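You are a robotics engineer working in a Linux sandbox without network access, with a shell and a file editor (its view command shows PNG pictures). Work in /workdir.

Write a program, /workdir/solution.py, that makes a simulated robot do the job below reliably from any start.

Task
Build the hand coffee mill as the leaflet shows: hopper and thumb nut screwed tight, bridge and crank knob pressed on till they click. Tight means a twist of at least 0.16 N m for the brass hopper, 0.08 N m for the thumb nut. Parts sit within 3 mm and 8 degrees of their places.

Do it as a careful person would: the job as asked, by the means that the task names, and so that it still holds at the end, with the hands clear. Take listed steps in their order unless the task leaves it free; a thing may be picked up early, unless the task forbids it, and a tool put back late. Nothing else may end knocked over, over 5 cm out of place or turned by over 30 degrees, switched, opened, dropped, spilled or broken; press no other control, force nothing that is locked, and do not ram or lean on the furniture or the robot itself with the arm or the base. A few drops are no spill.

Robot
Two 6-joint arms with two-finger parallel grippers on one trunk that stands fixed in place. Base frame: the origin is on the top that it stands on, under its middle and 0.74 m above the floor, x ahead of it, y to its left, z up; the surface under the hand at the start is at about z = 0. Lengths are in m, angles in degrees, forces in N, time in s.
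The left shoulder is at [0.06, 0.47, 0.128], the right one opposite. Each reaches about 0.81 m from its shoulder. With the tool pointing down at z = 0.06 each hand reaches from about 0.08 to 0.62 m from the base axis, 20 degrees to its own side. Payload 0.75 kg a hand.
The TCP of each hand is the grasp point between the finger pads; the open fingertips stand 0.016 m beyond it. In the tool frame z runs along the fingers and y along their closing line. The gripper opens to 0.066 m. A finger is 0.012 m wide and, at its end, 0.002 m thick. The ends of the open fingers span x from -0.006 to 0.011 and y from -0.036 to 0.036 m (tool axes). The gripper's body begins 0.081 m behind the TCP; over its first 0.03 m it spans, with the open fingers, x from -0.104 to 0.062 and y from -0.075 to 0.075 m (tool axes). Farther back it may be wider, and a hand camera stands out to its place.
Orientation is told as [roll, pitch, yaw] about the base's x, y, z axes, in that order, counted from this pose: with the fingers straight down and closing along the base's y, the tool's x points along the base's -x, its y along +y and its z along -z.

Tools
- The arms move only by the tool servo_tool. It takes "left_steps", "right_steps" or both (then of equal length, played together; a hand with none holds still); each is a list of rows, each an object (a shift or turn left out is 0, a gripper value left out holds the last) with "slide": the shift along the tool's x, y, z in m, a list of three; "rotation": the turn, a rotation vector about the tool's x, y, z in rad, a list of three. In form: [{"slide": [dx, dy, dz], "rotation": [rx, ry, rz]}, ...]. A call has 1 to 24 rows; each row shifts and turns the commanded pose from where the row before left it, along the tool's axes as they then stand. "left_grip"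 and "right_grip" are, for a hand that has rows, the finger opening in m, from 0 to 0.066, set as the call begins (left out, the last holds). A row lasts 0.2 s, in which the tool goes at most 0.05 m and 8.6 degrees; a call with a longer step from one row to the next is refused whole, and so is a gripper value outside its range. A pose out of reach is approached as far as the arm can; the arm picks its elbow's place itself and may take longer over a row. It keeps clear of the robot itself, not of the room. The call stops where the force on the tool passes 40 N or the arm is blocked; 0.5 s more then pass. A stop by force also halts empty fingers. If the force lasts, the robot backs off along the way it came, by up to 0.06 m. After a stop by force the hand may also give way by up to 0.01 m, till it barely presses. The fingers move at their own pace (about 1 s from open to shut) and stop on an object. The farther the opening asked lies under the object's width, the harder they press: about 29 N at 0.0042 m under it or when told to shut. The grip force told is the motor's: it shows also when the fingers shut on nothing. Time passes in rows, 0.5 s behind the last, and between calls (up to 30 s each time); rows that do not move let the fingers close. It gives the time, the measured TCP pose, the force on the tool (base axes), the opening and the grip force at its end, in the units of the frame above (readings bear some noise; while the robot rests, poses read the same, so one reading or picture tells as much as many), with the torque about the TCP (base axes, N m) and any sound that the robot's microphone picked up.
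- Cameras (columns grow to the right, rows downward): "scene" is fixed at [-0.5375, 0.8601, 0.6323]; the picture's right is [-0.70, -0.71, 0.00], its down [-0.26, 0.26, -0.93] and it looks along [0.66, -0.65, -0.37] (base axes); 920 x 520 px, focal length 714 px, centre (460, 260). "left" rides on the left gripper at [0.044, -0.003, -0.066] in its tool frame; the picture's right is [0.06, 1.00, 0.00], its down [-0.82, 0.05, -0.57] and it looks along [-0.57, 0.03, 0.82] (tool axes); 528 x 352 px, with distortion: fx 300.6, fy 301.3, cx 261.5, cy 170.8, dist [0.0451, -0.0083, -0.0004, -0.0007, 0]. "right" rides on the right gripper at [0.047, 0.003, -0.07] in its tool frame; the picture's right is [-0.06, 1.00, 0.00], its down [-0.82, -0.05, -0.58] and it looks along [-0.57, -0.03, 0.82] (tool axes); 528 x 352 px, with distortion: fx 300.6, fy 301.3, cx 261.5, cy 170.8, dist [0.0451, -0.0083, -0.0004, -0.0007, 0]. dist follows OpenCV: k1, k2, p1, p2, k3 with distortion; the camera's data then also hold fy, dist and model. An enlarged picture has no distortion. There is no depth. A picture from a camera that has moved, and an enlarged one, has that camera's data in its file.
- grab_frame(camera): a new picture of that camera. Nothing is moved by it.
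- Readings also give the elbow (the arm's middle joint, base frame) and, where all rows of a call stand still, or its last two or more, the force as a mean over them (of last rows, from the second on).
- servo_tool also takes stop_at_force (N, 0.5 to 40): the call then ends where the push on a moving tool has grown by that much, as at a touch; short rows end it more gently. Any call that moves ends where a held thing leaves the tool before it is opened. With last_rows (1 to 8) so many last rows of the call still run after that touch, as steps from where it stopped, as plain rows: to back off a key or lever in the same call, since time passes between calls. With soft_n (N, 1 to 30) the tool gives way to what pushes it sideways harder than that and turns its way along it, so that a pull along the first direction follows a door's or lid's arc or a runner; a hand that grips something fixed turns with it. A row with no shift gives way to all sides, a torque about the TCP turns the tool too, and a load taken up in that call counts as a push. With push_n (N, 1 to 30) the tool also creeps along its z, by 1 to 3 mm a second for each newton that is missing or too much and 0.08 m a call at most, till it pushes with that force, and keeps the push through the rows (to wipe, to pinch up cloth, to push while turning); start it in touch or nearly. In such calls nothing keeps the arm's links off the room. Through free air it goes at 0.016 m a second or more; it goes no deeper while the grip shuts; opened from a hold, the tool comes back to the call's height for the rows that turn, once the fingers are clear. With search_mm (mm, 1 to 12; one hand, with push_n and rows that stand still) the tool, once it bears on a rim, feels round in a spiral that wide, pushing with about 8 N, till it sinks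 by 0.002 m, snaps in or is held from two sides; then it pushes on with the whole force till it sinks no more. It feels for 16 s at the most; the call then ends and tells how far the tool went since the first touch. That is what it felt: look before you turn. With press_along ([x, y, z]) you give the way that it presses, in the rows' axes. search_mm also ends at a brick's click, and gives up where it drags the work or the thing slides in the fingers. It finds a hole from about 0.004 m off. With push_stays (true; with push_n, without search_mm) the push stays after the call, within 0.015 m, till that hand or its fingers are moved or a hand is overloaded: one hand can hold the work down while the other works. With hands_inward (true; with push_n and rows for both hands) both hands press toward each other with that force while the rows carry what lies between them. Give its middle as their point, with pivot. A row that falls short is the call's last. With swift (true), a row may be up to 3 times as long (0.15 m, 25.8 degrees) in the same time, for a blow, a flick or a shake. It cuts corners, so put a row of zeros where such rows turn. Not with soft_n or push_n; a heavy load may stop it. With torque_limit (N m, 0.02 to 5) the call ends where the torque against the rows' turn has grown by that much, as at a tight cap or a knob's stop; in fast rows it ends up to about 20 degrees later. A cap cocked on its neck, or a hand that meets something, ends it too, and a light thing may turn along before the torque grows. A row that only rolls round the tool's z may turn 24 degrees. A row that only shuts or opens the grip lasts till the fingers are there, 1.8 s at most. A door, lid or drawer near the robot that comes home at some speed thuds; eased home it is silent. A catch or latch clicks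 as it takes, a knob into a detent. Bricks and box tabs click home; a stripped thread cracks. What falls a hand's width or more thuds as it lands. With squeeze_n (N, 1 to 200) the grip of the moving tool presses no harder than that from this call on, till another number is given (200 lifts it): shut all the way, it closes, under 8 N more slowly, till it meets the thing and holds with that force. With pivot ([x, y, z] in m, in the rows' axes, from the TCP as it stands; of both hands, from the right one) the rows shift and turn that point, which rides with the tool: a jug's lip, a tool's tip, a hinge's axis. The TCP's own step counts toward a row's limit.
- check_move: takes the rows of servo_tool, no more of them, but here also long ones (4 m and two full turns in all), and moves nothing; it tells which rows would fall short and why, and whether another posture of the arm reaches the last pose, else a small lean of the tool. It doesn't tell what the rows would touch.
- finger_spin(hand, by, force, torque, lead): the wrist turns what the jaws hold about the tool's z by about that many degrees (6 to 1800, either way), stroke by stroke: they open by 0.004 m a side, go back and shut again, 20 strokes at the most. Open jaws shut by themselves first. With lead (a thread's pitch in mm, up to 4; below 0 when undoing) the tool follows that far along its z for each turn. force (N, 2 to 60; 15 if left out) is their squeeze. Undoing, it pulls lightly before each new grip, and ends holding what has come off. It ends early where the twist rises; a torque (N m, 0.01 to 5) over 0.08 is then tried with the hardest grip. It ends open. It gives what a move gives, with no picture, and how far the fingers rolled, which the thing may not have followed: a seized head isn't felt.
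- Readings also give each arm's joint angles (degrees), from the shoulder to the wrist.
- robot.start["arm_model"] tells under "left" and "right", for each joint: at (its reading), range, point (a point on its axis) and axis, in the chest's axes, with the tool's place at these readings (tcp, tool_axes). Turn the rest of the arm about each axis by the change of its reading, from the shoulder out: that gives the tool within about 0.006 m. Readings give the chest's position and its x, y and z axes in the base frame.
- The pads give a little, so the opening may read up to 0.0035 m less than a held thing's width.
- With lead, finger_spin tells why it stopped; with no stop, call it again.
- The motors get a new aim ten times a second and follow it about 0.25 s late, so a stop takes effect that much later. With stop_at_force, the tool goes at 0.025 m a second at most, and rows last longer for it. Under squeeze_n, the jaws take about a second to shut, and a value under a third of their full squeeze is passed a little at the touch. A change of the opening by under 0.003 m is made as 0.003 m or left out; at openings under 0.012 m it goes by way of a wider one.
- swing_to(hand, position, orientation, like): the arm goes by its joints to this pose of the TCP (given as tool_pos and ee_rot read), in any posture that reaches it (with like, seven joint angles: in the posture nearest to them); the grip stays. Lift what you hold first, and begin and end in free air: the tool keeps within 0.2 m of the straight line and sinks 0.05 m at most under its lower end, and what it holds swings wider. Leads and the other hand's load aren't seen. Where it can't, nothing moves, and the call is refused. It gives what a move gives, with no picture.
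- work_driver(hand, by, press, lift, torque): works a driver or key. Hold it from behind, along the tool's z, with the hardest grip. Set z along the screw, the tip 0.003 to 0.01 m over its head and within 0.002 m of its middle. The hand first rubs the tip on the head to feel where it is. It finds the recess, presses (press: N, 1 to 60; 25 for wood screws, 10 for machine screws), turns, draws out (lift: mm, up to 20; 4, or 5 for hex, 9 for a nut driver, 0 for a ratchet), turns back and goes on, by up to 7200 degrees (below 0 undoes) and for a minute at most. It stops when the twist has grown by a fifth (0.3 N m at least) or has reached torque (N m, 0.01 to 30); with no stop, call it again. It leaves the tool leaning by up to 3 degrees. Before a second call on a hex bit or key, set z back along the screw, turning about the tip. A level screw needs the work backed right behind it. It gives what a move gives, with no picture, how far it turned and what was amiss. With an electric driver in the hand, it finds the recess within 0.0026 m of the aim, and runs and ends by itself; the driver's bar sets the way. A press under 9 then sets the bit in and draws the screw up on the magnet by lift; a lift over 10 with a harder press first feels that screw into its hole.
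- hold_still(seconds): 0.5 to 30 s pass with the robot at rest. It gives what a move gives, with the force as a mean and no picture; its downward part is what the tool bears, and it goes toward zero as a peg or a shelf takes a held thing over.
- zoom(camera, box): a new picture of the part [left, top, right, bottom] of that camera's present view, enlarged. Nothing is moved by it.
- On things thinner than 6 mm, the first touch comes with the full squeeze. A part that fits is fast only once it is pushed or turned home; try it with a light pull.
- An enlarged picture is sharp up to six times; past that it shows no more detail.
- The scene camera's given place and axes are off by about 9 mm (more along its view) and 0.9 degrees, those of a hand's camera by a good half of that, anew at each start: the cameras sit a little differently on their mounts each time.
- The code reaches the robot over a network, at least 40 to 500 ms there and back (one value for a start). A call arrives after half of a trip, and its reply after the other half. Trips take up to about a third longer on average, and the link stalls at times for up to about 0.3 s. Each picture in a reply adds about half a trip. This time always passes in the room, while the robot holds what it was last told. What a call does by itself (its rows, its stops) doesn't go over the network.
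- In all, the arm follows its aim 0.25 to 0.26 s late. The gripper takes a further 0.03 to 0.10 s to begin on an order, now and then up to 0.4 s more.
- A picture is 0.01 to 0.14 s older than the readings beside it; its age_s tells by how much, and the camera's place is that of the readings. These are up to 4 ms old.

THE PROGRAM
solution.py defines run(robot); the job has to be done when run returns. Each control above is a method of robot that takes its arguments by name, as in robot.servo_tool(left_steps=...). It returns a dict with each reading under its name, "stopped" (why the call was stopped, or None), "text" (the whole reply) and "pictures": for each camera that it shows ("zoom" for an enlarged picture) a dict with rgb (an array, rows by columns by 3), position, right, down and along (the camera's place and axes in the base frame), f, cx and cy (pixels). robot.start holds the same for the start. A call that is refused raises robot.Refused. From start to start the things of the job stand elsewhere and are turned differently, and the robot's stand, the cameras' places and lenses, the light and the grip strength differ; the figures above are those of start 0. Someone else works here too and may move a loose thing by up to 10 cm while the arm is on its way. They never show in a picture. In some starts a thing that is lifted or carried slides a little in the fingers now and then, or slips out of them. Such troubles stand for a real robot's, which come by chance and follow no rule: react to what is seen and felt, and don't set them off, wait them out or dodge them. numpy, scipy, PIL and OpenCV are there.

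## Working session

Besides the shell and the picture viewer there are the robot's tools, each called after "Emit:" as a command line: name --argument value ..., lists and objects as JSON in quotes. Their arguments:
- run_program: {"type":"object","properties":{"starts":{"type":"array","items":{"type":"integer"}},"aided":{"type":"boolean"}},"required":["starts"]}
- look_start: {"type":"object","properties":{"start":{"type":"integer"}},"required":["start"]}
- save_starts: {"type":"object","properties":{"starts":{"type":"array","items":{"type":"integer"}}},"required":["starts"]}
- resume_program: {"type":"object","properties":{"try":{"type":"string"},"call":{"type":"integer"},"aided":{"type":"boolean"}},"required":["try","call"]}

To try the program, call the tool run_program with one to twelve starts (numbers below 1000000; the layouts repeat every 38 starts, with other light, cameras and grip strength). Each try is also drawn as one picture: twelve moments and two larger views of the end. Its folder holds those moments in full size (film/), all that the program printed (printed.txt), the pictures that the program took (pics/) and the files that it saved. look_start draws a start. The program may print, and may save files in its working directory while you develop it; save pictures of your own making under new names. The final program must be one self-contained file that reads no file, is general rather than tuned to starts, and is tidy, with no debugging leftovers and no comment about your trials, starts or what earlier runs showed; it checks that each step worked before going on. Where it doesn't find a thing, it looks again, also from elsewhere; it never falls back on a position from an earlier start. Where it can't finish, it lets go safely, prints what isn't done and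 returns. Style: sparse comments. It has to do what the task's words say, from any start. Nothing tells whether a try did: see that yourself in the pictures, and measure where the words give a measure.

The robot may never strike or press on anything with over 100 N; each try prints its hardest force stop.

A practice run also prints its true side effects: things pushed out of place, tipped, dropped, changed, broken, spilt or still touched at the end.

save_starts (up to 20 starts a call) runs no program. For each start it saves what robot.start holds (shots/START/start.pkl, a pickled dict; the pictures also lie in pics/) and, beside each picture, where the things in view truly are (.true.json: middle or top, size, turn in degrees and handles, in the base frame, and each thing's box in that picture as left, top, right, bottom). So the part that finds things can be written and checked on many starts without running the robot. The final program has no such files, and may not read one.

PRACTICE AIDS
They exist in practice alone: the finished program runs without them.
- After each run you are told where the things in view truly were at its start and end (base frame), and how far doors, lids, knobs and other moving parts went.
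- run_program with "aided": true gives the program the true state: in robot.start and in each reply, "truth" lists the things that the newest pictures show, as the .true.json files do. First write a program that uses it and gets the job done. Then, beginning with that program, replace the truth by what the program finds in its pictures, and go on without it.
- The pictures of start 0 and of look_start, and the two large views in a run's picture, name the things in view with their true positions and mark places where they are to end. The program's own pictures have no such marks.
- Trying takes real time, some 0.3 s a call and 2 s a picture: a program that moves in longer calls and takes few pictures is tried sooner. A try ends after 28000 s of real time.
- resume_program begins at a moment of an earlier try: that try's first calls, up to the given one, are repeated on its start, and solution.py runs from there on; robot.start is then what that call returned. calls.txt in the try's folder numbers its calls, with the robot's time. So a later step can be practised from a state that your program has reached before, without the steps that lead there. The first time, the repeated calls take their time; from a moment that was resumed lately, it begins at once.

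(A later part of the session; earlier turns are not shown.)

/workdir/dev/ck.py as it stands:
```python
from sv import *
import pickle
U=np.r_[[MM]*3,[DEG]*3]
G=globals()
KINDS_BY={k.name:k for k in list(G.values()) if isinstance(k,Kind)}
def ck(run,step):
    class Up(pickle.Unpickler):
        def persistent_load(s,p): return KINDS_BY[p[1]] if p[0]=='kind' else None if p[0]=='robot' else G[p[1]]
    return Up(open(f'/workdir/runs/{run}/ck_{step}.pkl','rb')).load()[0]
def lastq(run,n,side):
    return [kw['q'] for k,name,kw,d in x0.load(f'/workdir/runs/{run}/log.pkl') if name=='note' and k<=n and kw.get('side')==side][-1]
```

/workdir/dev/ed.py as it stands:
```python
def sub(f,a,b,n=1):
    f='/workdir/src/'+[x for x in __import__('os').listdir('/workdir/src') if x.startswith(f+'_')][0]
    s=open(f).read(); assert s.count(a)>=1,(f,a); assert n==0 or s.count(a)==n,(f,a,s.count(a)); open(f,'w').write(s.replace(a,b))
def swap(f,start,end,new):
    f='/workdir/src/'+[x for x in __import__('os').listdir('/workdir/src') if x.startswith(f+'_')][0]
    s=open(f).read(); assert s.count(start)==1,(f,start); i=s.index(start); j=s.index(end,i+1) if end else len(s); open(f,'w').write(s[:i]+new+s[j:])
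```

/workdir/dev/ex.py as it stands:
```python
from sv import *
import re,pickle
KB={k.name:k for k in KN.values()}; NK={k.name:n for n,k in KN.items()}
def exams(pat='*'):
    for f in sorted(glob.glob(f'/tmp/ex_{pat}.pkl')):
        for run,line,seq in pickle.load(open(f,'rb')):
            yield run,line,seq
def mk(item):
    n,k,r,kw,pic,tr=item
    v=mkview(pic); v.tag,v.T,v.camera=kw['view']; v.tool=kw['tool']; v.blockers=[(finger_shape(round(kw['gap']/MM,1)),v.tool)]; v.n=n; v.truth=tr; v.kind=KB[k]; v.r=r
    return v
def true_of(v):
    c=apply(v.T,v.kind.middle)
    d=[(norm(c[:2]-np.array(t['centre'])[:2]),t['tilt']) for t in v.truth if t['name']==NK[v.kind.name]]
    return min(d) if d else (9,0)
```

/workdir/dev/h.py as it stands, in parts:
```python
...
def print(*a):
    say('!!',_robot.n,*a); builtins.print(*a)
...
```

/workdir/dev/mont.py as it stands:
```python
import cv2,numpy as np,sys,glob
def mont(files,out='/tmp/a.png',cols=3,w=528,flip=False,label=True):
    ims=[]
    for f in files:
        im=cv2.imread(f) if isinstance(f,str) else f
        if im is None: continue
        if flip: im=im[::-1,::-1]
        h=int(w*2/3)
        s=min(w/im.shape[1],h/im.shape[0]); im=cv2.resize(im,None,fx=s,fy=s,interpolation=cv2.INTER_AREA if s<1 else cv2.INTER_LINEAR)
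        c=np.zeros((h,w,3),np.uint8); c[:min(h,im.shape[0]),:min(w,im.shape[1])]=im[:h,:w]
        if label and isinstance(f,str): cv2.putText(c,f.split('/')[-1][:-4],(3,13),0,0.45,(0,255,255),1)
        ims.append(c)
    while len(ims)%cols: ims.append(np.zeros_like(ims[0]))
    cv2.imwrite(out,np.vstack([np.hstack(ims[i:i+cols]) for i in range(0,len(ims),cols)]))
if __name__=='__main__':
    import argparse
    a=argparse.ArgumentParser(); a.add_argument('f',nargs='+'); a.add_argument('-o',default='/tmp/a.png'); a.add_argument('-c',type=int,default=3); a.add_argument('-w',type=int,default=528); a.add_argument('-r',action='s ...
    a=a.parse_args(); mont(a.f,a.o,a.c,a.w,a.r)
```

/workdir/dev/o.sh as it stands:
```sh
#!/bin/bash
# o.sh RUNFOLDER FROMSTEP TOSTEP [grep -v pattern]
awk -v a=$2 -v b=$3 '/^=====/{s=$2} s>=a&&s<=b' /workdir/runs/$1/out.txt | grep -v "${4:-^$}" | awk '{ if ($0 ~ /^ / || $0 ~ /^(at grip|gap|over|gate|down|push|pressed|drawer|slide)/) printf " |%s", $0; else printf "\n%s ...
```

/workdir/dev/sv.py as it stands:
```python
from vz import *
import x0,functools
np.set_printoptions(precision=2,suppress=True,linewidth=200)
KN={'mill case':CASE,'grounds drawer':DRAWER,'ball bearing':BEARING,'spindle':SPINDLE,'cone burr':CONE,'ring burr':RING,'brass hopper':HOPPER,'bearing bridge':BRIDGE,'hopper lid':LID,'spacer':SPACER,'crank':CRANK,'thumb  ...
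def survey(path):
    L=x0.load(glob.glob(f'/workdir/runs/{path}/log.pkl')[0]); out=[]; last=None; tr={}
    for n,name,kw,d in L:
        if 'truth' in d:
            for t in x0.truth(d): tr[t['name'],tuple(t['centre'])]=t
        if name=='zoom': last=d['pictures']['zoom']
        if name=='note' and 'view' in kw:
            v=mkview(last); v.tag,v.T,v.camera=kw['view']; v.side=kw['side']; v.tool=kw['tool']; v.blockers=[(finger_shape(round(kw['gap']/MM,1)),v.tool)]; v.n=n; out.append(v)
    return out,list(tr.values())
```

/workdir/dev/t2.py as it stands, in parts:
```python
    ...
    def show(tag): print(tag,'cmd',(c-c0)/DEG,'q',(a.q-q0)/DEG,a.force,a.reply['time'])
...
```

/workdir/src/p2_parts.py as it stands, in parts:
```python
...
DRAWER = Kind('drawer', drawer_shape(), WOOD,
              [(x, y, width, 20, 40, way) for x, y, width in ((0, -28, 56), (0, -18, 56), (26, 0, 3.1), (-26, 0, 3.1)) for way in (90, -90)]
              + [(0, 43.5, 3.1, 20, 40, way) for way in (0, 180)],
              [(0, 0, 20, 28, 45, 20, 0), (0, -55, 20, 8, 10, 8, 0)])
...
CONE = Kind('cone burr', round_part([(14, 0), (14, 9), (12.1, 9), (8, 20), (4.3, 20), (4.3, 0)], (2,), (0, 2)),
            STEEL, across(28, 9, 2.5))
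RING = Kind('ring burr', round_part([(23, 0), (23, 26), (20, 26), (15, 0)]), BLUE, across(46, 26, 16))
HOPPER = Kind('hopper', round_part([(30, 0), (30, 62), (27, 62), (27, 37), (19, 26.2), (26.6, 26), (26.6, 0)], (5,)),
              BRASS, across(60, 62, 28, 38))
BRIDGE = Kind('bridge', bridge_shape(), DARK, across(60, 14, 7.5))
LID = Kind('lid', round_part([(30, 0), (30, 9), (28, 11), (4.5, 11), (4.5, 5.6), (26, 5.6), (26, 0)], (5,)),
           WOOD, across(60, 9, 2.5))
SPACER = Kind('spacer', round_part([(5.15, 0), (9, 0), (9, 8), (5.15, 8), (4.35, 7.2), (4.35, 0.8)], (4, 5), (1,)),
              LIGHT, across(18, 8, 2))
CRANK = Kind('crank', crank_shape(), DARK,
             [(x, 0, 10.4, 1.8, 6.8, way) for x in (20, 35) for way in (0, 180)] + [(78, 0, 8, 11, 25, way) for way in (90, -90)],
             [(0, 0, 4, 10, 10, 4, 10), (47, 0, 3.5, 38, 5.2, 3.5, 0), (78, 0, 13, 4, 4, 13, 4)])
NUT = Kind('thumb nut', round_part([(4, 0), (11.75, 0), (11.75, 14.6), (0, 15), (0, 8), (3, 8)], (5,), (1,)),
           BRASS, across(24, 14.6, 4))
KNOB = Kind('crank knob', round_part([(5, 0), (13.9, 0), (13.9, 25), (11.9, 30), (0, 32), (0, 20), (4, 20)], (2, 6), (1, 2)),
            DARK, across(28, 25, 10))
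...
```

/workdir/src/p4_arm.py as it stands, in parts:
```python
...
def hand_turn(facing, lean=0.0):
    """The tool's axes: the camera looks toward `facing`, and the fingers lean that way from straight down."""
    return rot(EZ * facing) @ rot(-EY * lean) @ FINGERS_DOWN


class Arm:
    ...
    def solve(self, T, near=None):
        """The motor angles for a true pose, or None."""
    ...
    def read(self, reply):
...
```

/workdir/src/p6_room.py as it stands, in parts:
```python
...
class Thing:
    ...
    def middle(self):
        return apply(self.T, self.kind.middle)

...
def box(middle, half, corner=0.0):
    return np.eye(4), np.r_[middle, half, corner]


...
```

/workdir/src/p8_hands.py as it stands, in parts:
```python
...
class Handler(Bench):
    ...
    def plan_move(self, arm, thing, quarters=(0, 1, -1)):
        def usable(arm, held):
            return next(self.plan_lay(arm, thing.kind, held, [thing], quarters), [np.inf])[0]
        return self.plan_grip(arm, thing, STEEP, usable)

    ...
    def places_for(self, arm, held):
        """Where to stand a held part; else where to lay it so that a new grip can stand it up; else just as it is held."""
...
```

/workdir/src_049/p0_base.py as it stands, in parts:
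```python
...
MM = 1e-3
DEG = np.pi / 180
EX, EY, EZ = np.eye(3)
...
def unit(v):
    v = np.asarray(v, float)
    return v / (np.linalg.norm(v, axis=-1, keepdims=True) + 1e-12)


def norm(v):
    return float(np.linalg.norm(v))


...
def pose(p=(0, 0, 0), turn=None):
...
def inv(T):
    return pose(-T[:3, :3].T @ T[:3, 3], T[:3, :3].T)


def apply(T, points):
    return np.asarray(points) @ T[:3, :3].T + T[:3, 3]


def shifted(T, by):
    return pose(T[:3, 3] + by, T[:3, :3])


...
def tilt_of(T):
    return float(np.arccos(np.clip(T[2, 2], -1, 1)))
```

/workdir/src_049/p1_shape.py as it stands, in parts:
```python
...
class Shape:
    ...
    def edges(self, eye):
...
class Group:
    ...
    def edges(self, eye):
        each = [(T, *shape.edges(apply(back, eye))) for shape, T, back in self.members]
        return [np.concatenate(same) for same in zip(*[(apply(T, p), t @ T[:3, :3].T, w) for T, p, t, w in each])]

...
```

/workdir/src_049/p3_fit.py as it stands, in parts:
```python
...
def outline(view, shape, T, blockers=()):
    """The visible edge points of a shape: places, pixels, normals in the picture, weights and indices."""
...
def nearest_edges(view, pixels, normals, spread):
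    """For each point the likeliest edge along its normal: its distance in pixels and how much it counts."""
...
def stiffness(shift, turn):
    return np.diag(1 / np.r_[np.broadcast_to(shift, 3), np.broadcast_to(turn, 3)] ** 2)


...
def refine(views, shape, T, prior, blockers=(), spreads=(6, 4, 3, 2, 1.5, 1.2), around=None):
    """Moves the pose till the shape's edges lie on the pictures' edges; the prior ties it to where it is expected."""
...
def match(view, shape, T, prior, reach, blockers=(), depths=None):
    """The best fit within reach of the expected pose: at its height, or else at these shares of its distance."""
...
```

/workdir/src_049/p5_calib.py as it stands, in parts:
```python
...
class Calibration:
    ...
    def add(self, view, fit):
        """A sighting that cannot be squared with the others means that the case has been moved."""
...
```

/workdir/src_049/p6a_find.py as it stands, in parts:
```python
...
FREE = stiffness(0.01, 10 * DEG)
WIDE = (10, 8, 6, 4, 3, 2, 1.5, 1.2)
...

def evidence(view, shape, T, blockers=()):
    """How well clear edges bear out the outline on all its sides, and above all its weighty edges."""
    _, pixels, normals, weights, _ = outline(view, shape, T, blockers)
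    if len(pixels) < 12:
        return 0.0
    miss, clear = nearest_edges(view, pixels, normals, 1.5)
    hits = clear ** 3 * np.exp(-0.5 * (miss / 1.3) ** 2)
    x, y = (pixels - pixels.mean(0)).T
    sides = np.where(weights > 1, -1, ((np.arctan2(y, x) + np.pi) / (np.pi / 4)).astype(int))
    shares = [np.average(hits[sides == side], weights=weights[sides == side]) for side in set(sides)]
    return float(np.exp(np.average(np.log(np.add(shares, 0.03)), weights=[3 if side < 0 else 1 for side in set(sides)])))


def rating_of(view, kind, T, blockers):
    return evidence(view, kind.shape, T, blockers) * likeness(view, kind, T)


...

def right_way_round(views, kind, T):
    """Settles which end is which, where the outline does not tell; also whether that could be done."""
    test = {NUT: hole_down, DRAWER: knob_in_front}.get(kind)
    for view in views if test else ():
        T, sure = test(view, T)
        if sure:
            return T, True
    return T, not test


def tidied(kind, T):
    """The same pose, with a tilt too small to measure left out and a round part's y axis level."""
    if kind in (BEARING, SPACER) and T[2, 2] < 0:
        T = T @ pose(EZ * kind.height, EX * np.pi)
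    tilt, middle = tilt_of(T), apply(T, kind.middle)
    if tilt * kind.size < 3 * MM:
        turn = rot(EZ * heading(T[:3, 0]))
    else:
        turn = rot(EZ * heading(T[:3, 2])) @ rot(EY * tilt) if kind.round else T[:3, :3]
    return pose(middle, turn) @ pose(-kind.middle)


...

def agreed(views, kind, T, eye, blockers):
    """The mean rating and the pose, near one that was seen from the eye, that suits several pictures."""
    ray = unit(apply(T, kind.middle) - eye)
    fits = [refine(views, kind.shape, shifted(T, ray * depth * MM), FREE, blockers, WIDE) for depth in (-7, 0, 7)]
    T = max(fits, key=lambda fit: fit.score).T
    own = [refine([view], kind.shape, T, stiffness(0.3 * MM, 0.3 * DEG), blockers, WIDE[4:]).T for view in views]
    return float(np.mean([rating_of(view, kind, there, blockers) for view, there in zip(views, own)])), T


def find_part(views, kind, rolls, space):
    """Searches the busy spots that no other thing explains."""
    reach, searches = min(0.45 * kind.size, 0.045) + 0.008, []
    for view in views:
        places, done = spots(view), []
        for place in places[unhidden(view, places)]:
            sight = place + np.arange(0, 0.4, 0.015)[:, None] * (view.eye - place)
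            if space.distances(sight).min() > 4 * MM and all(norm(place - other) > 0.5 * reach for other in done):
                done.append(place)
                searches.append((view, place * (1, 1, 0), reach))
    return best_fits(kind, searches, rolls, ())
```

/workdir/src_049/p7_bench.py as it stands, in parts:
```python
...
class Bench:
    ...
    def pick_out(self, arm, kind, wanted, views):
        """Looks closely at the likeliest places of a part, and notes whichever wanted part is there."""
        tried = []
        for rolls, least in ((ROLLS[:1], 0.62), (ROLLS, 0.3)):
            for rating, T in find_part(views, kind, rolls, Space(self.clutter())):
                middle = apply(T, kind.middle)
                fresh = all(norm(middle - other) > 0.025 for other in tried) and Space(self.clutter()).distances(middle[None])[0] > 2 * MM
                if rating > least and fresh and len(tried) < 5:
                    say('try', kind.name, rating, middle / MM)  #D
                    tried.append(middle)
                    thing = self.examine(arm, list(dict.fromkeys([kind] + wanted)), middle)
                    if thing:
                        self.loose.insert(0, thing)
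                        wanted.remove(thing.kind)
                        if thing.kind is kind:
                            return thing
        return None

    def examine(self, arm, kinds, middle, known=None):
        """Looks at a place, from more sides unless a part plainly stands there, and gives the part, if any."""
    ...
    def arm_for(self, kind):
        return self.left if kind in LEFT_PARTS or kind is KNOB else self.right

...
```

```bash
cd /workdir/dev; python3 - <<'E'
from ed import *
swap('p6a','def evidence(','def rating_of(','''def edge_hits(view, shape, T, blockers=()):
    """The outline's pixels, their weights and how well each meets a clear edge."""
    _, pixels, normals, weights, _ = outline(view, shape, T, blockers)
    if len(pixels) < 12:
        return pixels[:0], weights[:0], weights[:0]
    miss, clear = nearest_edges(view, pixels, normals, 1.5)
    return pixels, weights, clear ** 3 * np.exp(-0.5 * (miss / 1.3) ** 2)


def evidence(view, shape, T, blockers=()):
    """How well clear edges bear out the outline on all its sides, and above all its weighty edges."""
    pixels, weights, hits = edge_hits(view, shape, T, blockers)
    if not len(pixels):
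        return 0.0
    x, y = (pixels - pixels.mean(0)).T
    sides = np.where(weights > 1, -1, ((np.arctan2(y, x) + np.pi) / (np.pi / 4)).astype(int))
    shares = [np.average(hits[sides == side], weights=weights[sides == side]) for side in set(sides)]
    return float(np.exp(np.average(np.log(np.add(shares, 0.03)), weights=[3 if side < 0 else 1 for side in set(sides)])))


''')
swap('p6a','def right_way_round(','def tidied(','''def open_end(views, kind, T):
    """Of a hollow part's two ways up the one whose inner edges show, upright if in doubt, and whether they do show."""
    def support(view, end):
        _, weights, hits = edge_hits(view, kind.shape, refine([view], kind.shape, end, stiffness(2 * MM, DEG), (), WIDE[2:]).T)
        return weights @ (hits - 0.25)

    upper, lower = sorted([T, T @ pose(EZ * kind.height, EY * np.pi)], key=tilt_of)
    lead = sum(support(view, upper) - support(view, lower) for view in views)
    say('  open end', round(lead))  #D
    return lower if lead < (-10 if tilt_of(upper) < 45 * DEG else 0) else upper, abs(lead) > 12


def right_way_round(views, kind, T):
    """Settles which end is which, where the silhouette does not tell; also whether that could be done."""
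    T, clear = open_end(views, kind, T) if kind in (DRAWER, HOPPER, RING, LID) else (T, True)
    test = {NUT: hole_down, DRAWER: knob_in_front}.get(kind)
    for view in views if test else ():
        T, sure = test(view, T)
        if sure:
            return T, clear
    return T, clear and not test


''')
swap('p6a','def agreed(','def find_part(','''def agreed(views, kind, T, eye, blockers):
    """The mean rating and the pose, near one that was seen from the eye, that suits several pictures."""
    def rated(poses):
        return float(np.mean([rating_of(view, kind, there, blockers) for view, there in zip(views, poses)]))

    ray = unit(apply(T, kind.middle) - eye)
    joint = max((refine(views, kind.shape, shifted(T, ray * depth * MM), FREE, blockers, WIDE) for depth in (-7, 0, 7)),
                key=lambda fit: fit.score).T
    rating = rated(refine([view], kind.shape, joint, stiffness(0.3 * MM, 0.3 * DEG), blockers, WIDE[4:]).T for view in views)
    if rating < 0.62:  # the pictures may disagree on the place, since the camera's own is only known to some millimetres
        apart = rated(match(view, kind.shape, T, stiffness(3 * MM, 2 * DEG), 0.006, blockers, (1,)).T for view in views) - 0.17
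        if apart > rating:
            return apart, T
    return rating, joint


''')
sub('p7','''                    thing = self.examine(arm, list(dict.fromkeys([kind] + wanted)), middle)
''','''                    thing = self.examine(arm, list(dict.fromkeys([kind] + wanted)), middle)
                    if thing and thing.kind.size < 0.6 * kind.size:
                        thing = self.examine(arm, list(dict.fromkeys([thing.kind] + wanted)), thing.middle)
''')
E
cat > t36.py <<'E'
from ex import *
import sys,time
class Out(Exception): pass
class FakeArm:
    def __init__(s,vs): s.vs=list(vs)
    def look(s,*a):
        if not s.vs: raise Out()
        return s.vs.pop(0)
class B(Bench):
    def __init__(s): s.case=None; s.loose=[];s.fixed=[];s.boards=[];s.built=[];s.room=[box((0,-1.095,0),(2,0.5,2))]
    def visit(s,*a): pass
    def off_boards(s,p): return np.ones(np.shape(p)[:-1])
    def rested(s,t): return t
log=[]
say=lambda *a: log.append(a)
import vz,sv
def note(name,view,fit,*a): log.append(('see',name,round(fit.score,2),round(tilt_of(fit.T)/DEG)))
for m in (vz,): m.say=say; m.note=note
pat=sys.argv[1]; sel=sys.argv[2:]
for run,line,seq in exams(pat):
    kind=KB[seq[-1][1]]
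    if sel and kind.name not in sel: continue
    if len(seq)==1 and len(line.split())>6 and kind not in (HOPPER,DRAWER): continue
    vs=[mk(i) for i in seq]; d,tilt=true_of(vs[-1]); log.clear(); t=time.time()
    try:
        th=B().examine(FakeArm(vs),[kind],apply(vs[0].T,vs[0].kind.middle)); r='none' if th is None else 'OK %d'%round(tilt_of(th.T)/DEG)
    except Out: r='more'
    print(run[1:3],run[9:],vs[0].n,kind.name,'true' if d<0.02 else 'FALSE',tilt,'old',[(v.r,round(tilt_of(v.T)/DEG)) for v in vs],'acc' if len(line.split())>6 else 'rej','=> ',r,[a[2:] if a[0]=='see' else a[1] for a in log if a[0] in('see','  open end')],'%.0fs'%(time.time()-t),flush=True)
E
(python3 t36.py '050_start114' > /tmp/o1.txt 2>&1 &  python3 t36.py '050_start1[2-5]*' hopper drawer > /tmp/o2.txt 2>&1; wait); cat /tmp/o1.txt /tmp/o2.txt | cut -c1-220
```

```text
50 114 61 drawer true 0 old [(0.81, 179), (0.71, 0)] acc =>  OK 0 [(np.float64(0.81), 179), 37, (np.float64(0.72), 0), 70] 2s
50 114 65 hopper true 0 old [(0.66, 0)] acc =>  OK 0 [(np.float64(0.81), 0), 36] 0s
50 114 67 ring burr true 17 old [(0.76, 16), (0.66, 17)] acc =>  OK 17 [(np.float64(0.76), 16), 28, (np.float64(0.66), 17), 55] 1s
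50 114 104 crank FALSE 29 old [(0.47, 23)] rej =>  more [(np.float64(0.38), 92)] 1s
50 114 108 crank FALSE 29 old [(0.52, 94), (0.41, 90)] rej =>  none [(np.float64(0.46), 70)] 4s
50 114 114 spacer FALSE 0 old [(0.84, 55), (0.8, 55)] acc =>  OK 51 [(np.float64(0.7), 35), (np.float64(0.69), 51)] 2s
50 114 118 crank true 29 old [(0.71, 27), (0.64, 29)] acc =>  OK 29 [(np.float64(0.71), 27), (np.float64(0.64), 29)] 5s
50 114 216 drawer true 0 old [(0.81, 179), (0.71, 0)] acc =>  OK 0 [(np.float64(0.81), 179), 37] 1s
50 114 419 ring burr true 17 old [(0.81, 17), (0.82, 17)] acc =>  OK 17 [(np.float64(0.81), 17), 43, (np.float64(0.82), 17), 78] 1s
50 114 461 hopper true 0 old [(0.64, 1)] acc =>  OK 0 [(np.float64(0.81), 0), 45] 0s
50 114 713 spacer FALSE 0 old [(0.45, 85), (0.42, 46)] rej =>  more [(np.float64(0.46), 86), (np.float64(0.46), 52)] 3s
50 114 721 spacer FALSE 0 old [(0.47, 86), (0.46, 53)] rej =>  more [(np.float64(0.48), 85), (np.float64(0.42), 93)] 3s
50 114 729 spacer FALSE 0 old [(0.51, 90), (0.49, 52), (0.46, 52)] rej =>  more [(np.float64(0.51), 46), (np.float64(0.48), 42), (np.float64(0.45), 52)] 5s
50 114 742 spacer FALSE 0 old [(0.47, 89), (0.47, 88), (0.46, 98)] rej =>  more [(np.float64(0.48), 89), (np.float64(0.45), 44), (np.float64(0.45), 91)] 6s
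50 114 760 spacer FALSE 0 old [(0.24, 91)] rej =>  more [(np.float64(0.24), 44)] 1s
50 114 770 spacer FALSE 0 old [(0.68, 50), (0.48, 47), (0.41, 47)] rej =>  more [(np.float64(0.71), 50), (np.float64(0.49), 49), (np.float64(0.44), 55)] 3s
50 114 783 spacer FALSE 0 old [(0.17, 84)] rej =>  more [(np.float64(0.17), 84)] 0s
50 114 789 spacer FALSE 0 old [(0.25, 63)] rej =>  more [(np.float64(0.25), 63)] 1s
50 114 801 spacer true 0 old [(0.87, 11), (0.5, 12), (0.54, 1)] rej =>  more [(np.float64(0.87), 11), (np.float64(0.59), 0), (np.float64(0.59), 0)] 3s
50 114 832 spacer FALSE 0 old [(0.63, 91), (0.37, 75)] rej =>  more [(np.float64(0.64), 89), (np.float64(0.34), 91)] 3s
50 114 847 spacer FALSE 0 old [(0.26, 60)] rej =>  more [(np.float64(0.26), 60)] 1s
50 114 856 spacer true 0 old [(0.87, 11), (0.5, 10), (0.55, 1)] rej =>  more [(np.float64(0.87), 10), (np.float64(0.6), 0), (np.float64(0.6), 0)] 3s
50 114 884 spacer FALSE 0 old [(0.22, 99)] rej =>  more [(np.float64(0.27), 53)] 1s
50 114 888 spacer FALSE 0 old [(0.28, 56)] rej =>  more [(np.float64(0.28), 101)] 1s
50 114 926 spacer true 0 old [(0.87, 11), (0.51, 11), (0.56, 1)] rej =>  more [(np.float64(0.87), 11), (np.float64(0.6), 0), (np.float64(0.6), 0)] 3s
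50 114 941 spacer FALSE 0 old [(0.46, 89), (0.37, 86)] rej =>  more [(np.float64(0.47), 88), (np.float64(0.36), 53)] 2s
50 114 949 spacer FALSE 0 old [(0.26, 63)] rej =>  more [(np.float64(0.26), 63)] 1s
50 114 963 spacer FALSE 0 old [(0.48, 89), (0.43, 93)] rej =>  more [(np.float64(0.47), 89), (np.float64(0.44), 93)] 3s
50 114 971 spacer FALSE 0 old [(0.25, 63)] rej =>  more [(np.float64(0.26), 63)] 1s
50 114 977 spacer FALSE 0 old [(0.18, 97)] rej =>  more [(np.float64(0.18), 97)] 0s
50 114 985 spacer true 0 old [(0.87, 10), (0.5, 10), (0.52, 2)] rej =>  more [(np.float64(0.87), 10), (np.float64(0.6), 0), (np.float64(0.59), 0)] 3s
50 114 1006 spacer FALSE 0 old [(0.49, 45), (0.46, 52), (0.44, 52)] rej =>  more [(np.float64(0.46), 47), (np.float64(0.46), 50), (np.float64(0.44), 52)] 5s
50 114 1024 spacer FALSE 0 old [(0.27, 54), (0.32, 73)] rej =>  more [(np.float64(0.18), 83), (np.float64(0.37), 77)] 1s
50 114 1042 spacer FALSE 0 old [(0.17, 91)] rej =>  more [(np.float64(0.28), 54)] 1s
50 114 1046 spacer FALSE 0 old [(0.27, 56)] rej =>  more [(np.float64(0.29), 101)] 1s
50 114 1055 spacer FALSE 0 old [(0.48, 53), (0.39, 74)] rej =>  more [(np.float64(0.38), 78), (np.float64(0.48), 104)] 2s
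50 114 1065 spacer FALSE 0 old [(0.26, 61)] rej =>  more [(np.float64(0.26), 61)] 1s
50 120 62 drawer true 9 old [(0.85, 171), (0.8, 171)] acc =>  OK 9 [(np.float64(0.84), 171), 43, (np.float64(0.8), 171), 75] 3s
50 120 66 hopper true 0 old [(0.66, 0)] acc =>  OK 0 [(np.float64(0.83), 0), 45] 0s
50 120 197 drawer true 0 old [(0.22, 57)] rej =>  OK 0 [(np.float64(0.75), 180), 37] 1s
50 120 203 drawer true 0 old [(0.82, 1), (0.77, 1)] acc =>  OK 0 [(np.float64(0.82), 1), 39, (np.float64(0.77), 1), 72] 2s
50 120 474 hopper true 0 old [(0.67, 0)] acc =>  OK 0 [(np.float64(0.83), 0), 47] 0s
50 124 65 drawer true 7 old [(0.82, 172), (0.76, 7)] acc =>  OK 7 [(np.float64(0.82), 172), 16, (np.float64(0.75), 7), 68] 3s
50 124 69 hopper true 17 old [(0.66, 17), (0.64, 16)] acc =>  OK 16 [(np.float64(0.77), 16), 32, (np.float64(0.76), 16), 68] 1s
50 124 190 drawer true 7 old [(0.82, 171), (0.75, 7)] acc =>  OK 7 [(np.float64(0.83), 172), 34, (np.float64(0.75), 7), 69] 3s
50 124 434 hopper true 17 old [(0.68, 17), (0.65, 16)] acc =>  OK 17 [(np.float64(0.79), 16), 34, (np.float64(0.79), 17), 68] 1s
50 126 63 drawer true 0 old [(0.78, 0)] acc =>  OK 0 [(np.float64(0.78), 0), 34] 1s
50 126 65 hopper FALSE 0 old [(0.72, 0)] acc =>  OK 0 [(np.float64(0.75), 1), 18] 4s
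50 126 150 drawer true 0 old [(0.77, 1)] acc =>  OK 0 [(np.float64(0.76), 0), 33] 1s
50 126 351 hopper true 0 old [(0.62, 1), (0.62, 0)] acc =>  OK 0 [(np.float64(0.79), 0), 43] 0s
50 130 65 drawer true 0 old [(0.81, 1)] acc =>  OK 0 [(np.float64(0.81), 1), 35] 1s
50 130 67 hopper true 0 old [(0.77, 0)] acc =>  OK 0 [(np.float64(0.79), 0), 19] 0s
50 130 210 drawer true 0 old [(0.8, 1)] acc =>  OK 0 [(np.float64(0.8), 1), 35] 1s
50 130 418 hopper true 0 old [(0.63, 1)] acc =>  OK 0 [(np.float64(0.79), 0), 45] 0s
50 131 63 drawer FALSE 0 old [(0.78, 176), (0.73, 0)] acc =>  OK 0 [(np.float64(0.77), 176), 21, (np.float64(0.73), 0), 67] 3s
50 131 67 hopper true 11 old [(0.83, 12), (0.83, 168)] acc =>  more [(np.float64(0.84), 168), 1, (np.float64(0.82), 12), 5] 5s
50 131 213 drawer FALSE 0 old [(0.77, 176), (0.74, 1)] acc =>  OK 0 [(np.float64(0.77), 176), 21, (np.float64(0.73), 1), 65] 2s
50 131 436 hopper true 11 old [(0.63, 11), (0.65, 11)] acc =>  OK 11 [(np.float64(0.8), 11), 37, (np.float64(0.77), 11), 66] 1s
50 147 64 drawer true 9 old [(0.79, 8), (0.78, 8)] acc =>  OK 8 [(np.float64(0.79), 8), 39, (np.float64(0.78), 8), 73] 3s
50 147 68 hopper true 0 old [(0.65, 1)] acc =>  OK 0 [(np.float64(0.81), 0), 49] 0s
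50 147 247 drawer true 9 old [(0.76, 8), (0.72, 8)] acc =>  OK 8 [(np.float64(0.76), 8), 35, (np.float64(0.72), 8), 71] 3s
50 147 554 hopper true 0 old [(0.64, 1)] acc =>  OK 0 [(np.float64(0.81), 0), 50] 0s
50 147 570 hopper FALSE 180 old [(0.16, 48)] rej =>  more [(np.float64(0.24), 27), 0] 5s
50 147 576 hopper true 180 old [(0.66, 0)] acc =>  more [(np.float64(0.76), 180), -20] 0s
50 150 62 drawer true 9 old [(0.8, 8), (0.73, 8)] acc =>  OK 8 [(np.float64(0.79), 8), 36, (np.float64(0.73), 8), 62] 2s
50 150 67 hopper true 14 old [(0.71, 165), (0.77, 15)] acc =>  more [(np.float64(0.73), 166), 11, (np.float64(0.76), 166), 10] 10s
50 150 188 drawer true 9 old [(0.8, 8), (0.71, 8)] acc =>  OK 8 [(np.float64(0.8), 8), 37, (np.float64(0.71), 8), 62] 3s
50 150 246 drawer true 0 old [(0.78, 1)] acc =>  OK 0 [(np.float64(0.77), 1), 35] 1s
50 150 456 hopper true 14 old [(0.66, 14), (0.66, 15)] acc =>  OK 14 [(np.float64(0.8), 14), 36, (np.float64(0.75), 14), 49] 5s
50 151 61 drawer true 0 old [(0.81, 1)] acc =>  OK 0 [(np.float64(0.81), 1), 38] 1s
50 151 63 hopper true 16 old [(0.83, 17), (0.8, 163)] acc =>  more [(np.float64(0.83), 17), -1, (np.float64(0.76), 17), -4] 5s
50 151 155 drawer true 0 old [(0.81, 179), (0.79, 1)] acc =>  OK 0 [(np.float64(0.81), 179), 36] 1s
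50 151 356 hopper true 16 old [(0.68, 16), (0.68, 17)] acc =>  OK 16 [(np.float64(0.77), 16), 34, (np.float64(0.74), 16), 44] 1s
```

```bash
cd /workdir/dev; cat > t37.py <<'E'
exec(open('t36.py').read().split("pat=sys.argv")[0])
for run,line,seq in exams('050_start114'):
    if seq[0][0] in (713,729):
        vs=[mk(i) for i in seq]; log.clear()
        try:
            th=B().examine(FakeArm(vs),[SPACER,NUT,KNOB],apply(vs[0].T,vs[0].kind.middle)); r='none' if th is None else th.kind.name+' %d'%round(tilt_of(th.T)/DEG)
        except Out: r='more'
        print(r,log)
E
python3 t37.py; cat t23.py | head -40
```

```text
more [('see', 'thumb nut', np.float64(0.78), 89), ('  nut end', np.float64(-0.26), np.float32(0.09)), ('see', 'thumb nut', np.float64(0.55), 90), ('  nut end', np.float64(-0.29), np.float32(0.14)), ('  nut end', np.float64(0.19), np.float32(0.01))]
more [('see', 'thumb nut', np.float64(0.79), 91), ('  nut end', np.float64(0.25), np.float32(-0.05)), ('see', 'thumb nut', np.float64(0.6), 89), ('  nut end', np.float64(-0.25), np.float32(0.05)), ('  nut end', np.float64(0.24), np.float32(0.13)), ('see', 'thumb nut', np.float64(0.59), 89), ('  nut end', np.float64(-0.25), np.float32(0.05)), ('  nut end', np.float64(0.24), np.float32(0.13)), ('  nut end', np.float64(-0.63), np.float32(1.39))]
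import x0,glob,numpy as np,re
for f in sorted(glob.glob('/workdir/runs/04[79]_*/log.pkl')):
    L=x0.load(f); g={'left':[],'right':[]}; cl=[]; snd=set()
    for n,name,kw,d in L:
        if name!='servo_tool': continue
        for s in g:
            if d.get(s+'_gripper_force',0)>12: g[s].append(d[s+'_gripper_force'])
        m=re.findall(r'heard[^\n]*',d['text'])
        if m:
            s='left' if 'left_steps' in kw else 'right'
            cl.append(f"{n}{s[0]}:{m[0][7:30]}:F{np.linalg.norm(d[s+'_ft_force']):.0f}/g{d[s+'_gripper_force']:.0f}")
    print(f.split('/')[-2],{s[0]:round(float(np.median(v)),1) for s,v in g.items() if v},' '.join(cl))
import pickle
print(pickle.load(open(glob.glob('/workdir/shots/*/start.pkl')[0],'rb'))['arm_model']['left']['range'])
```

```bash
cd /workdir/dev; cat > t38.py <<'E'
from ck import *
import time,sys
run='050_start147' if sys.argv[1]=='a' else '050_start151'
jobs=[(7,HOPPER,1),(6,RING,1),(5,CONE,1),(2,DRAWER,1)] if sys.argv[1]=='a' else [(8,BRIDGE,-1),(10,LID,-1),(12,CRANK,-1),(13,NUT,-1),(14,KNOB,1)]
for step,kind,side in jobs:
    for place in ((0.256,0.105),(0.17,0.2),(0.3,0.2)):
        m=ck(run,step)
        for a in m.arms:
            a.q=a.solve(pose((0.33, 0.39 * a.sign, 0.26), hand_turn(-0.3 * a.sign))); a.held=None
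        m.loose=[t for t in m.loose if t.kind is not kind and norm(t.middle[:2]-(place[0],place[1]*side))>0.08]
        T=pose((place[0],place[1]*side,0),EZ*0.7)@pose(EZ*kind.height,EY*np.pi)
        th=m.rested(Thing(kind,shifted(T,EZ*0.004))); m.loose.append(th)
        out=[]; t=time.time()
        for leg in range(3):
            arm=m.arm_for(kind)
            if tilt_of(th.T)<0.1: break
            g=m.plan_move(arm,th)
            if not g: out.append('NO GRIP'); break
            m.loose.remove(th)
            held=Thing(kind,inv(g.T)); T=next(m.places_for(arm,held))
            out.append((round(g.cost),round(np.arccos(-g.T[2,2])/DEG),'->tilt',round(tilt_of(T)/DEG),'low',round(apply(T,kind.shape.corners)[:,2].min()/MM,1)))
            th=m.rested(Thing(kind,T)); m.loose.append(th)
        print(kind.name,place,out,'%.0fs'%(time.time()-t),flush=True)
E
(python3 t38.py a > /tmp/o1.txt 2>&1 & python3 t38.py b > /tmp/o2.txt 2>&1; wait); cat /tmp/o1.txt /tmp/o2.txt | sed 's/np.float64//g'
```

```text
hopper (0.256, 0.105) [(144, 135, '->tilt', 90, 'low', (9.0)), (41, 35, '->tilt', 0, 'low', (9.0))] 8s
hopper (0.17, 0.2) [(144, 135, '->tilt', 90, 'low', (9.0)), (41, 35, '->tilt', 0, 'low', (9.0))] 7s
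hopper (0.3, 0.2) [(144, 135, '->tilt', 90, 'low', (9.0)), (41, 35, '->tilt', 0, 'low', (9.0))] 6s
ring burr (0.256, 0.105) [(144, 135, '->tilt', 90, 'low', (0.0)), (41, 35, '->tilt', 0, 'low', (9.0))] 5s
ring burr (0.17, 0.2) [(144, 135, '->tilt', 90, 'low', (9.0)), (41, 35, '->tilt', 0, 'low', (9.0))] 5s
ring burr (0.3, 0.2) [(143, 135, '->tilt', 90, 'low', (9.0)), (41, 35, '->tilt', 0, 'low', (9.0))] 5s
cone burr (0.256, 0.105) [(144, 135, '->tilt', 90, 'low', (0.0)), (42, 35, '->tilt', 0, 'low', (9.0))] 7s
cone burr (0.17, 0.2) [(144, 135, '->tilt', 90, 'low', (9.0)), (42, 35, '->tilt', 0, 'low', (9.0))] 6s
cone burr (0.3, 0.2) [(143, 135, '->tilt', 90, 'low', (9.0)), (40, 35, '->tilt', 0, 'low', (9.0))] 6s
drawer (0.256, 0.105) [(163, 135, '->tilt', 90, 'low', (9.0)), (58, 35, '->tilt', 0, 'low', (0.0))] 3s
drawer (0.17, 0.2) [(156, 135, '->tilt', 90, 'low', (0.0)), (42, 35, '->tilt', 0, 'low', (0.0))] 7s
drawer (0.3, 0.2) [(151, 135, '->tilt', 90, 'low', (9.0)), (43, 35, '->tilt', 0, 'low', (9.0))] 7s
bridge (0.256, 0.105) ['NO GRIP'] 1s
bridge (0.17, 0.2) ['NO GRIP'] 1s
bridge (0.3, 0.2) [(152, 135, '->tilt', 90, 'low', (0.0)), (43, 35, '->tilt', 0, 'low', (9.0))] 10s
lid (0.256, 0.105) [(146, 135, '->tilt', 90, 'low', (0.0)), (43, 35, '->tilt', 0, 'low', (0.0))] 7s
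lid (0.17, 0.2) [(144, 135, '->tilt', 90, 'low', (0.0)), (42, 35, '->tilt', 0, 'low', (0.0))] 6s
lid (0.3, 0.2) [(144, 135, '->tilt', 90, 'low', (0.0)), (43, 35, '->tilt', 0, 'low', (0.0))] 6s
crank (0.256, 0.105) [(148, 135, '->tilt', 90, 'low', (0.0)), (43, 35, '->tilt', 0, 'low', (0.0))] 5s
crank (0.17, 0.2) [(144, 135, '->tilt', 90, 'low', (0.0)), (44, 35, '->tilt', 0, 'low', (0.0))] 7s
crank (0.3, 0.2) [(144, 135, '->tilt', 90, 'low', (9.0)), (44, 35, '->tilt', 0, 'low', (0.0))] 6s
thumb nut (0.256, 0.105) [(145, 135, '->tilt', 90, 'low', (0.0)), (43, 35, '->tilt', 0, 'low', (9.0))] 8s
thumb nut (0.17, 0.2) [(145, 135, '->tilt', 90, 'low', (0.0)), (42, 35, '->tilt', 0, 'low', (9.0))] 8s
thumb nut (0.3, 0.2) [(144, 135, '->tilt', 90, 'low', (0.0)), (43, 35, '->tilt', 0, 'low', (9.0))] 8s
crank knob (0.256, 0.105) [(144, 135, '->tilt', 90, 'low', (9.0)), (41, 35, '->tilt', 0, 'low', (9.0))] 5s
crank knob (0.17, 0.2) [(144, 135, '->tilt', 90, 'low', (9.0)), (41, 35, '->tilt', 0, 'low', (9.0))] 6s
crank knob (0.3, 0.2) [(144, 135, '->tilt', 90, 'low', (9.0)), (41, 35, '->tilt', 0, 'low', (9.0))] 5s
```

```bash
cd /workdir; for r in runs/049_* runs/050_*; do n=$(basename $r); echo -n "$n "; python3 - $r <<'E'
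import sys,re
t=open(sys.argv[1]+'/out.txt').read()
L=[l for l in t.splitlines() if l.startswith('TRUE')]
def g(l,k):
    m=re.search(r'(?:TRUE |\| )'+k+r' (\[[^\]]*\]) y(-?\d+) t(\d+) z(\S+)',l); return m
out=[]
for l in L[-4:]:
    c,s,k=g(l,'case'),g(l,'spindle'),g(l,'crank')
    if c and k: out.append('crank-case %d crank-spindle%%60 %s t%s'%((int(k[2])-int(c[2])+180)%360-180, ((int(k[2])-int(s[2])+30)%60-30) if s else '-',k[3]))
print(' | '.join(out))
E
done
```

```text
049_start101 crank-case 4 crank-spindle%60 -4 t4 | crank-case -2 crank-spindle%60 1 t2 | crank-case -3 crank-spindle%60 - t2 | crank-case -3 crank-spindle%60 - t2
049_start102 crank-case 37 crank-spindle%60 5 t4 | crank-case -3 crank-spindle%60 1 t2 | crank-case 0 crank-spindle%60 5 t3 | crank-case 0 crank-spindle%60 5 t3
049_start104 crank-case -2 crank-spindle%60 6 t4 | crank-case 0 crank-spindle%60 -8 t2 | crank-case 0 crank-spindle%60 -6 t2 | crank-case 0 crank-spindle%60 -6 t2
049_start105 crank-case 6 crank-spindle%60 -3 t5 | crank-case -1 crank-spindle%60 -8 t2 | crank-case -1 crank-spindle%60 - t2 | crank-case -1 crank-spindle%60 - t2
049_start106 crank-case 5 crank-spindle%60 -1 t6 | crank-case -3 crank-spindle%60 2 t2 | crank-case -2 crank-spindle%60 2 t2 | crank-case -2 crank-spindle%60 2 t2
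049_start107 crank-case 3 crank-spindle%60 -1 t7 | crank-case -2 crank-spindle%60 -2 t2 | crank-case -3 crank-spindle%60 - t2 | crank-case -3 crank-spindle%60 - t2
049_start111 crank-case 2 crank-spindle%60 -5 t4 | crank-case -3 crank-spindle%60 -2 t2 | crank-case -2 crank-spindle%60 - t2 | crank-case -2 crank-spindle%60 - t2
049_start94 crank-case 3 crank-spindle%60 -5 t4 | crank-case 1 crank-spindle%60 -4 t2 | crank-case 1 crank-spindle%60 - t2 | crank-case 1 crank-spindle%60 - t2
049_start95 crank-case 2 crank-spindle%60 0 t7 | crank-case -4 crank-spindle%60 5 t2 | crank-case -3 crank-spindle%60 5 t3 | crank-case -3 crank-spindle%60 5 t3
049_start97 crank-case -2 crank-spindle%60 8 t3 | crank-case -2 crank-spindle%60 0 t2 | crank-case -4 crank-spindle%60 -1 t2 | crank-case -4 crank-spindle%60 -1 t2
049_start98 crank-case -1 crank-spindle%60 0 t6 | crank-case -4 crank-spindle%60 -1 t2 | crank-case -3 crank-spindle%60 - t3 | crank-case -3 crank-spindle%60 - t3
049_start99 crank-case 1 crank-spindle%60 1 t7 | crank-case -5 crank-spindle%60 -4 t2 | crank-case 0 crank-spindle%60 - t3 | crank-case 0 crank-spindle%60 - t3
050_start114 
050_start115 crank-case 1 crank-spindle%60 0 t7 | crank-case -3 crank-spindle%60 -1 t2 | crank-case -3 crank-spindle%60 0 t2 | crank-case -3 crank-spindle%60 0 t2
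050_start117 crank-case 7 crank-spindle%60 0 t7 | crank-case 0 crank-spindle%60 2 t2 | crank-case 1 crank-spindle%60 - t2 | crank-case 1 crank-spindle%60 - t2
050_start119 crank-case 4 crank-spindle%60 0 t7 | crank-case 1 crank-spindle%60 -1 t2 | crank-case 2 crank-spindle%60 0 t2 | crank-case 2 crank-spindle%60 0 t2
050_start120 crank-case 8 crank-spindle%60 1 t7 | crank-case -3 crank-spindle%60 -1 t2 | crank-case -3 crank-spindle%60 -1 t2 | crank-case -3 crank-spindle%60 -1 t2
050_start124 crank-case 4 crank-spindle%60 -1 t6 | crank-case -6 crank-spindle%60 0 t2 | crank-case -7 crank-spindle%60 1 t2 | crank-case -7 crank-spindle%60 1 t2
050_start126 crank-case -9 crank-spindle%60 1 t7 | crank-case -2 crank-spindle%60 3 t2 | crank-case -1 crank-spindle%60 3 t2 | crank-case -1 crank-spindle%60 3 t2
050_start130 crank-case -2 crank-spindle%60 8 t3 | crank-case -8 crank-spindle%60 - t2 | crank-case -5 crank-spindle%60 - t2 | crank-case -5 crank-spindle%60 - t2
050_start131 crank-case -4 crank-spindle%60 4 t5 | crank-case -6 crank-spindle%60 2 t2 | crank-case -5 crank-spindle%60 2 t2 | crank-case -5 crank-spindle%60 2 t2
050_start147 
050_start150 crank-case 3 crank-spindle%60 0 t7 | crank-case -7 crank-spindle%60 2 t2 | crank-case -2 crank-spindle%60 - t2 | crank-case -2 crank-spindle%60 - t2
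050_start151 crank-case 5 crank-spindle%60 0 t7 | crank-case -5 crank-spindle%60 3 t2 | crank-case -4 crank-spindle%60 - t2 | crank-case -4 crank-spindle%60 - t2
```

```bash
cd /workdir; for s in 114 115 117 119 120 124 126 130 131 150 151; do echo "== $s: $(grep -c . runs/050_start$s/calls.txt) calls"; grep -E "^!!|^=====" runs/050_start$s/out.txt | grep -B1 "^!!" | grep -v "^--" | cut -c1-170 | head -12; done; for s in 115 117 119 120 124 126 130 131 150 151; do W=3000 dev/o.sh 050_start$s 14 14 | grep -oE "stroke [0-9]+ True [-0-9.]+ [-0-9.]+|mean [0-9.]+" | tr '\n' ' '; echo; done
```

```text
== 114: 1112 calls
===== 12 the spacer call 711 t 2392
!! 918 Trouble: the spacer is not to be found.
!! 1105 Trouble: the spacer is not to be found.
!! 1106 Trouble: the spacer is not to be found.
!! 1107 Trouble: the spacer is not to be found.
!! 1108 Trouble: the spacer is not to be found.
!! 1109 Trouble: the spacer is not to be found.
!! 1111 Not done from the spacer
== 115: 981 calls
===== 6 the cone burr call 279 t 1085
!! 294 Trouble: the left arm stopped in row 7 (left hand): the held thing left the tool.
===== 13 the crank call 640 t 2062
!! 688 Trouble: the crank does not go on.
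===== 16 clearing the hands call 979 t 4307
!! 981 The mill is built. 981 4311
== 117: 956 calls
===== 3 the drawer call 184 t 820
!! 231 Trouble: the drawer is not shut.
===== 16 clearing the hands call 954 t 4000
!! 956 The mill is built. 956 4004
== 119: 965 calls
===== 11 the lid call 557 t 1872
!! 580 Trouble: the mill was not where it had been.
===== 16 clearing the hands call 963 t 4154
!! 965 The mill is built. 965 4158
== 120: 1116 calls
===== 2 placing the case call 127 t 838
!! 137 Trouble: the right arm stopped in row 4 (right hand): the held thing left the tool.
===== 16 clearing the hands call 1114 t 4523
!! 1116 The mill is built. 1116 4527
== 124: 953 calls
===== 16 clearing the hands call 951 t 4514
!! 953 The mill is built. 953 4518
== 126: 870 calls
===== 16 clearing the hands call 868 t 3864
!! 870 The mill is built. 870 3869
== 130: 918 calls
===== 2 placing the case call 122 t 716
!! 135 Trouble: the right arm stopped in row 11 (right hand): the held thing left the tool.
===== 13 the crank call 637 t 1981
!! 652 Trouble: the right arm stopped in row 7 (right hand): the held thing left the tool.
===== 16 clearing the hands call 916 t 3905
!! 918 The mill is built. 918 3909
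== 131: 958 calls
===== 7 the ring burr call 381 t 1308
!! 398 Trouble: the left arm stopped in row 6 (left hand): the held thing left the tool.
===== 16 clearing the hands call 956 t 4140
!! 958 The mill is built. 958 4143
== 150: 971 calls
===== 3 the drawer call 183 t 919
!! 233 Trouble: the drawer does not go into its opening.
===== 16 clearing the hands call 969 t 3913
!! 971 The mill is built. 971 3917
== 151: 922 calls
===== 16 clearing the hands call 920 t 4195
!! 922 The mill is built. 922 4199
stroke 7 True -122.5 -0.107 mean 0.115 mean 0.157 
stroke 7 True -132.8 -0.126 mean 0.109 mean 0.122 mean 0.122 mean 0.200 
stroke 7 True -141.8 -0.094 mean 0.136 mean 0.136 mean 0.169 
stroke 7 True -128.5 -0.112 mean 0.103 mean 0.123 mean 0.123 mean 0.123 mean 0.170 
stroke 7 True -123.0 -0.122 mean 0.147 
mean 0.31 
stroke 6 True 144.2 0.042 mean 0.152 
stroke 6 True 145.2 -0.099 stroke 7 True -91.2 -0.175 mean 0.138 mean 0.29 
stroke 6 True 158.6 0.028 mean 0.243 
stroke 7 True -121.4 -0.144 stroke 8 True -132.1 -0.142 mean 0.066 mean 0.098 mean 0.171 
```

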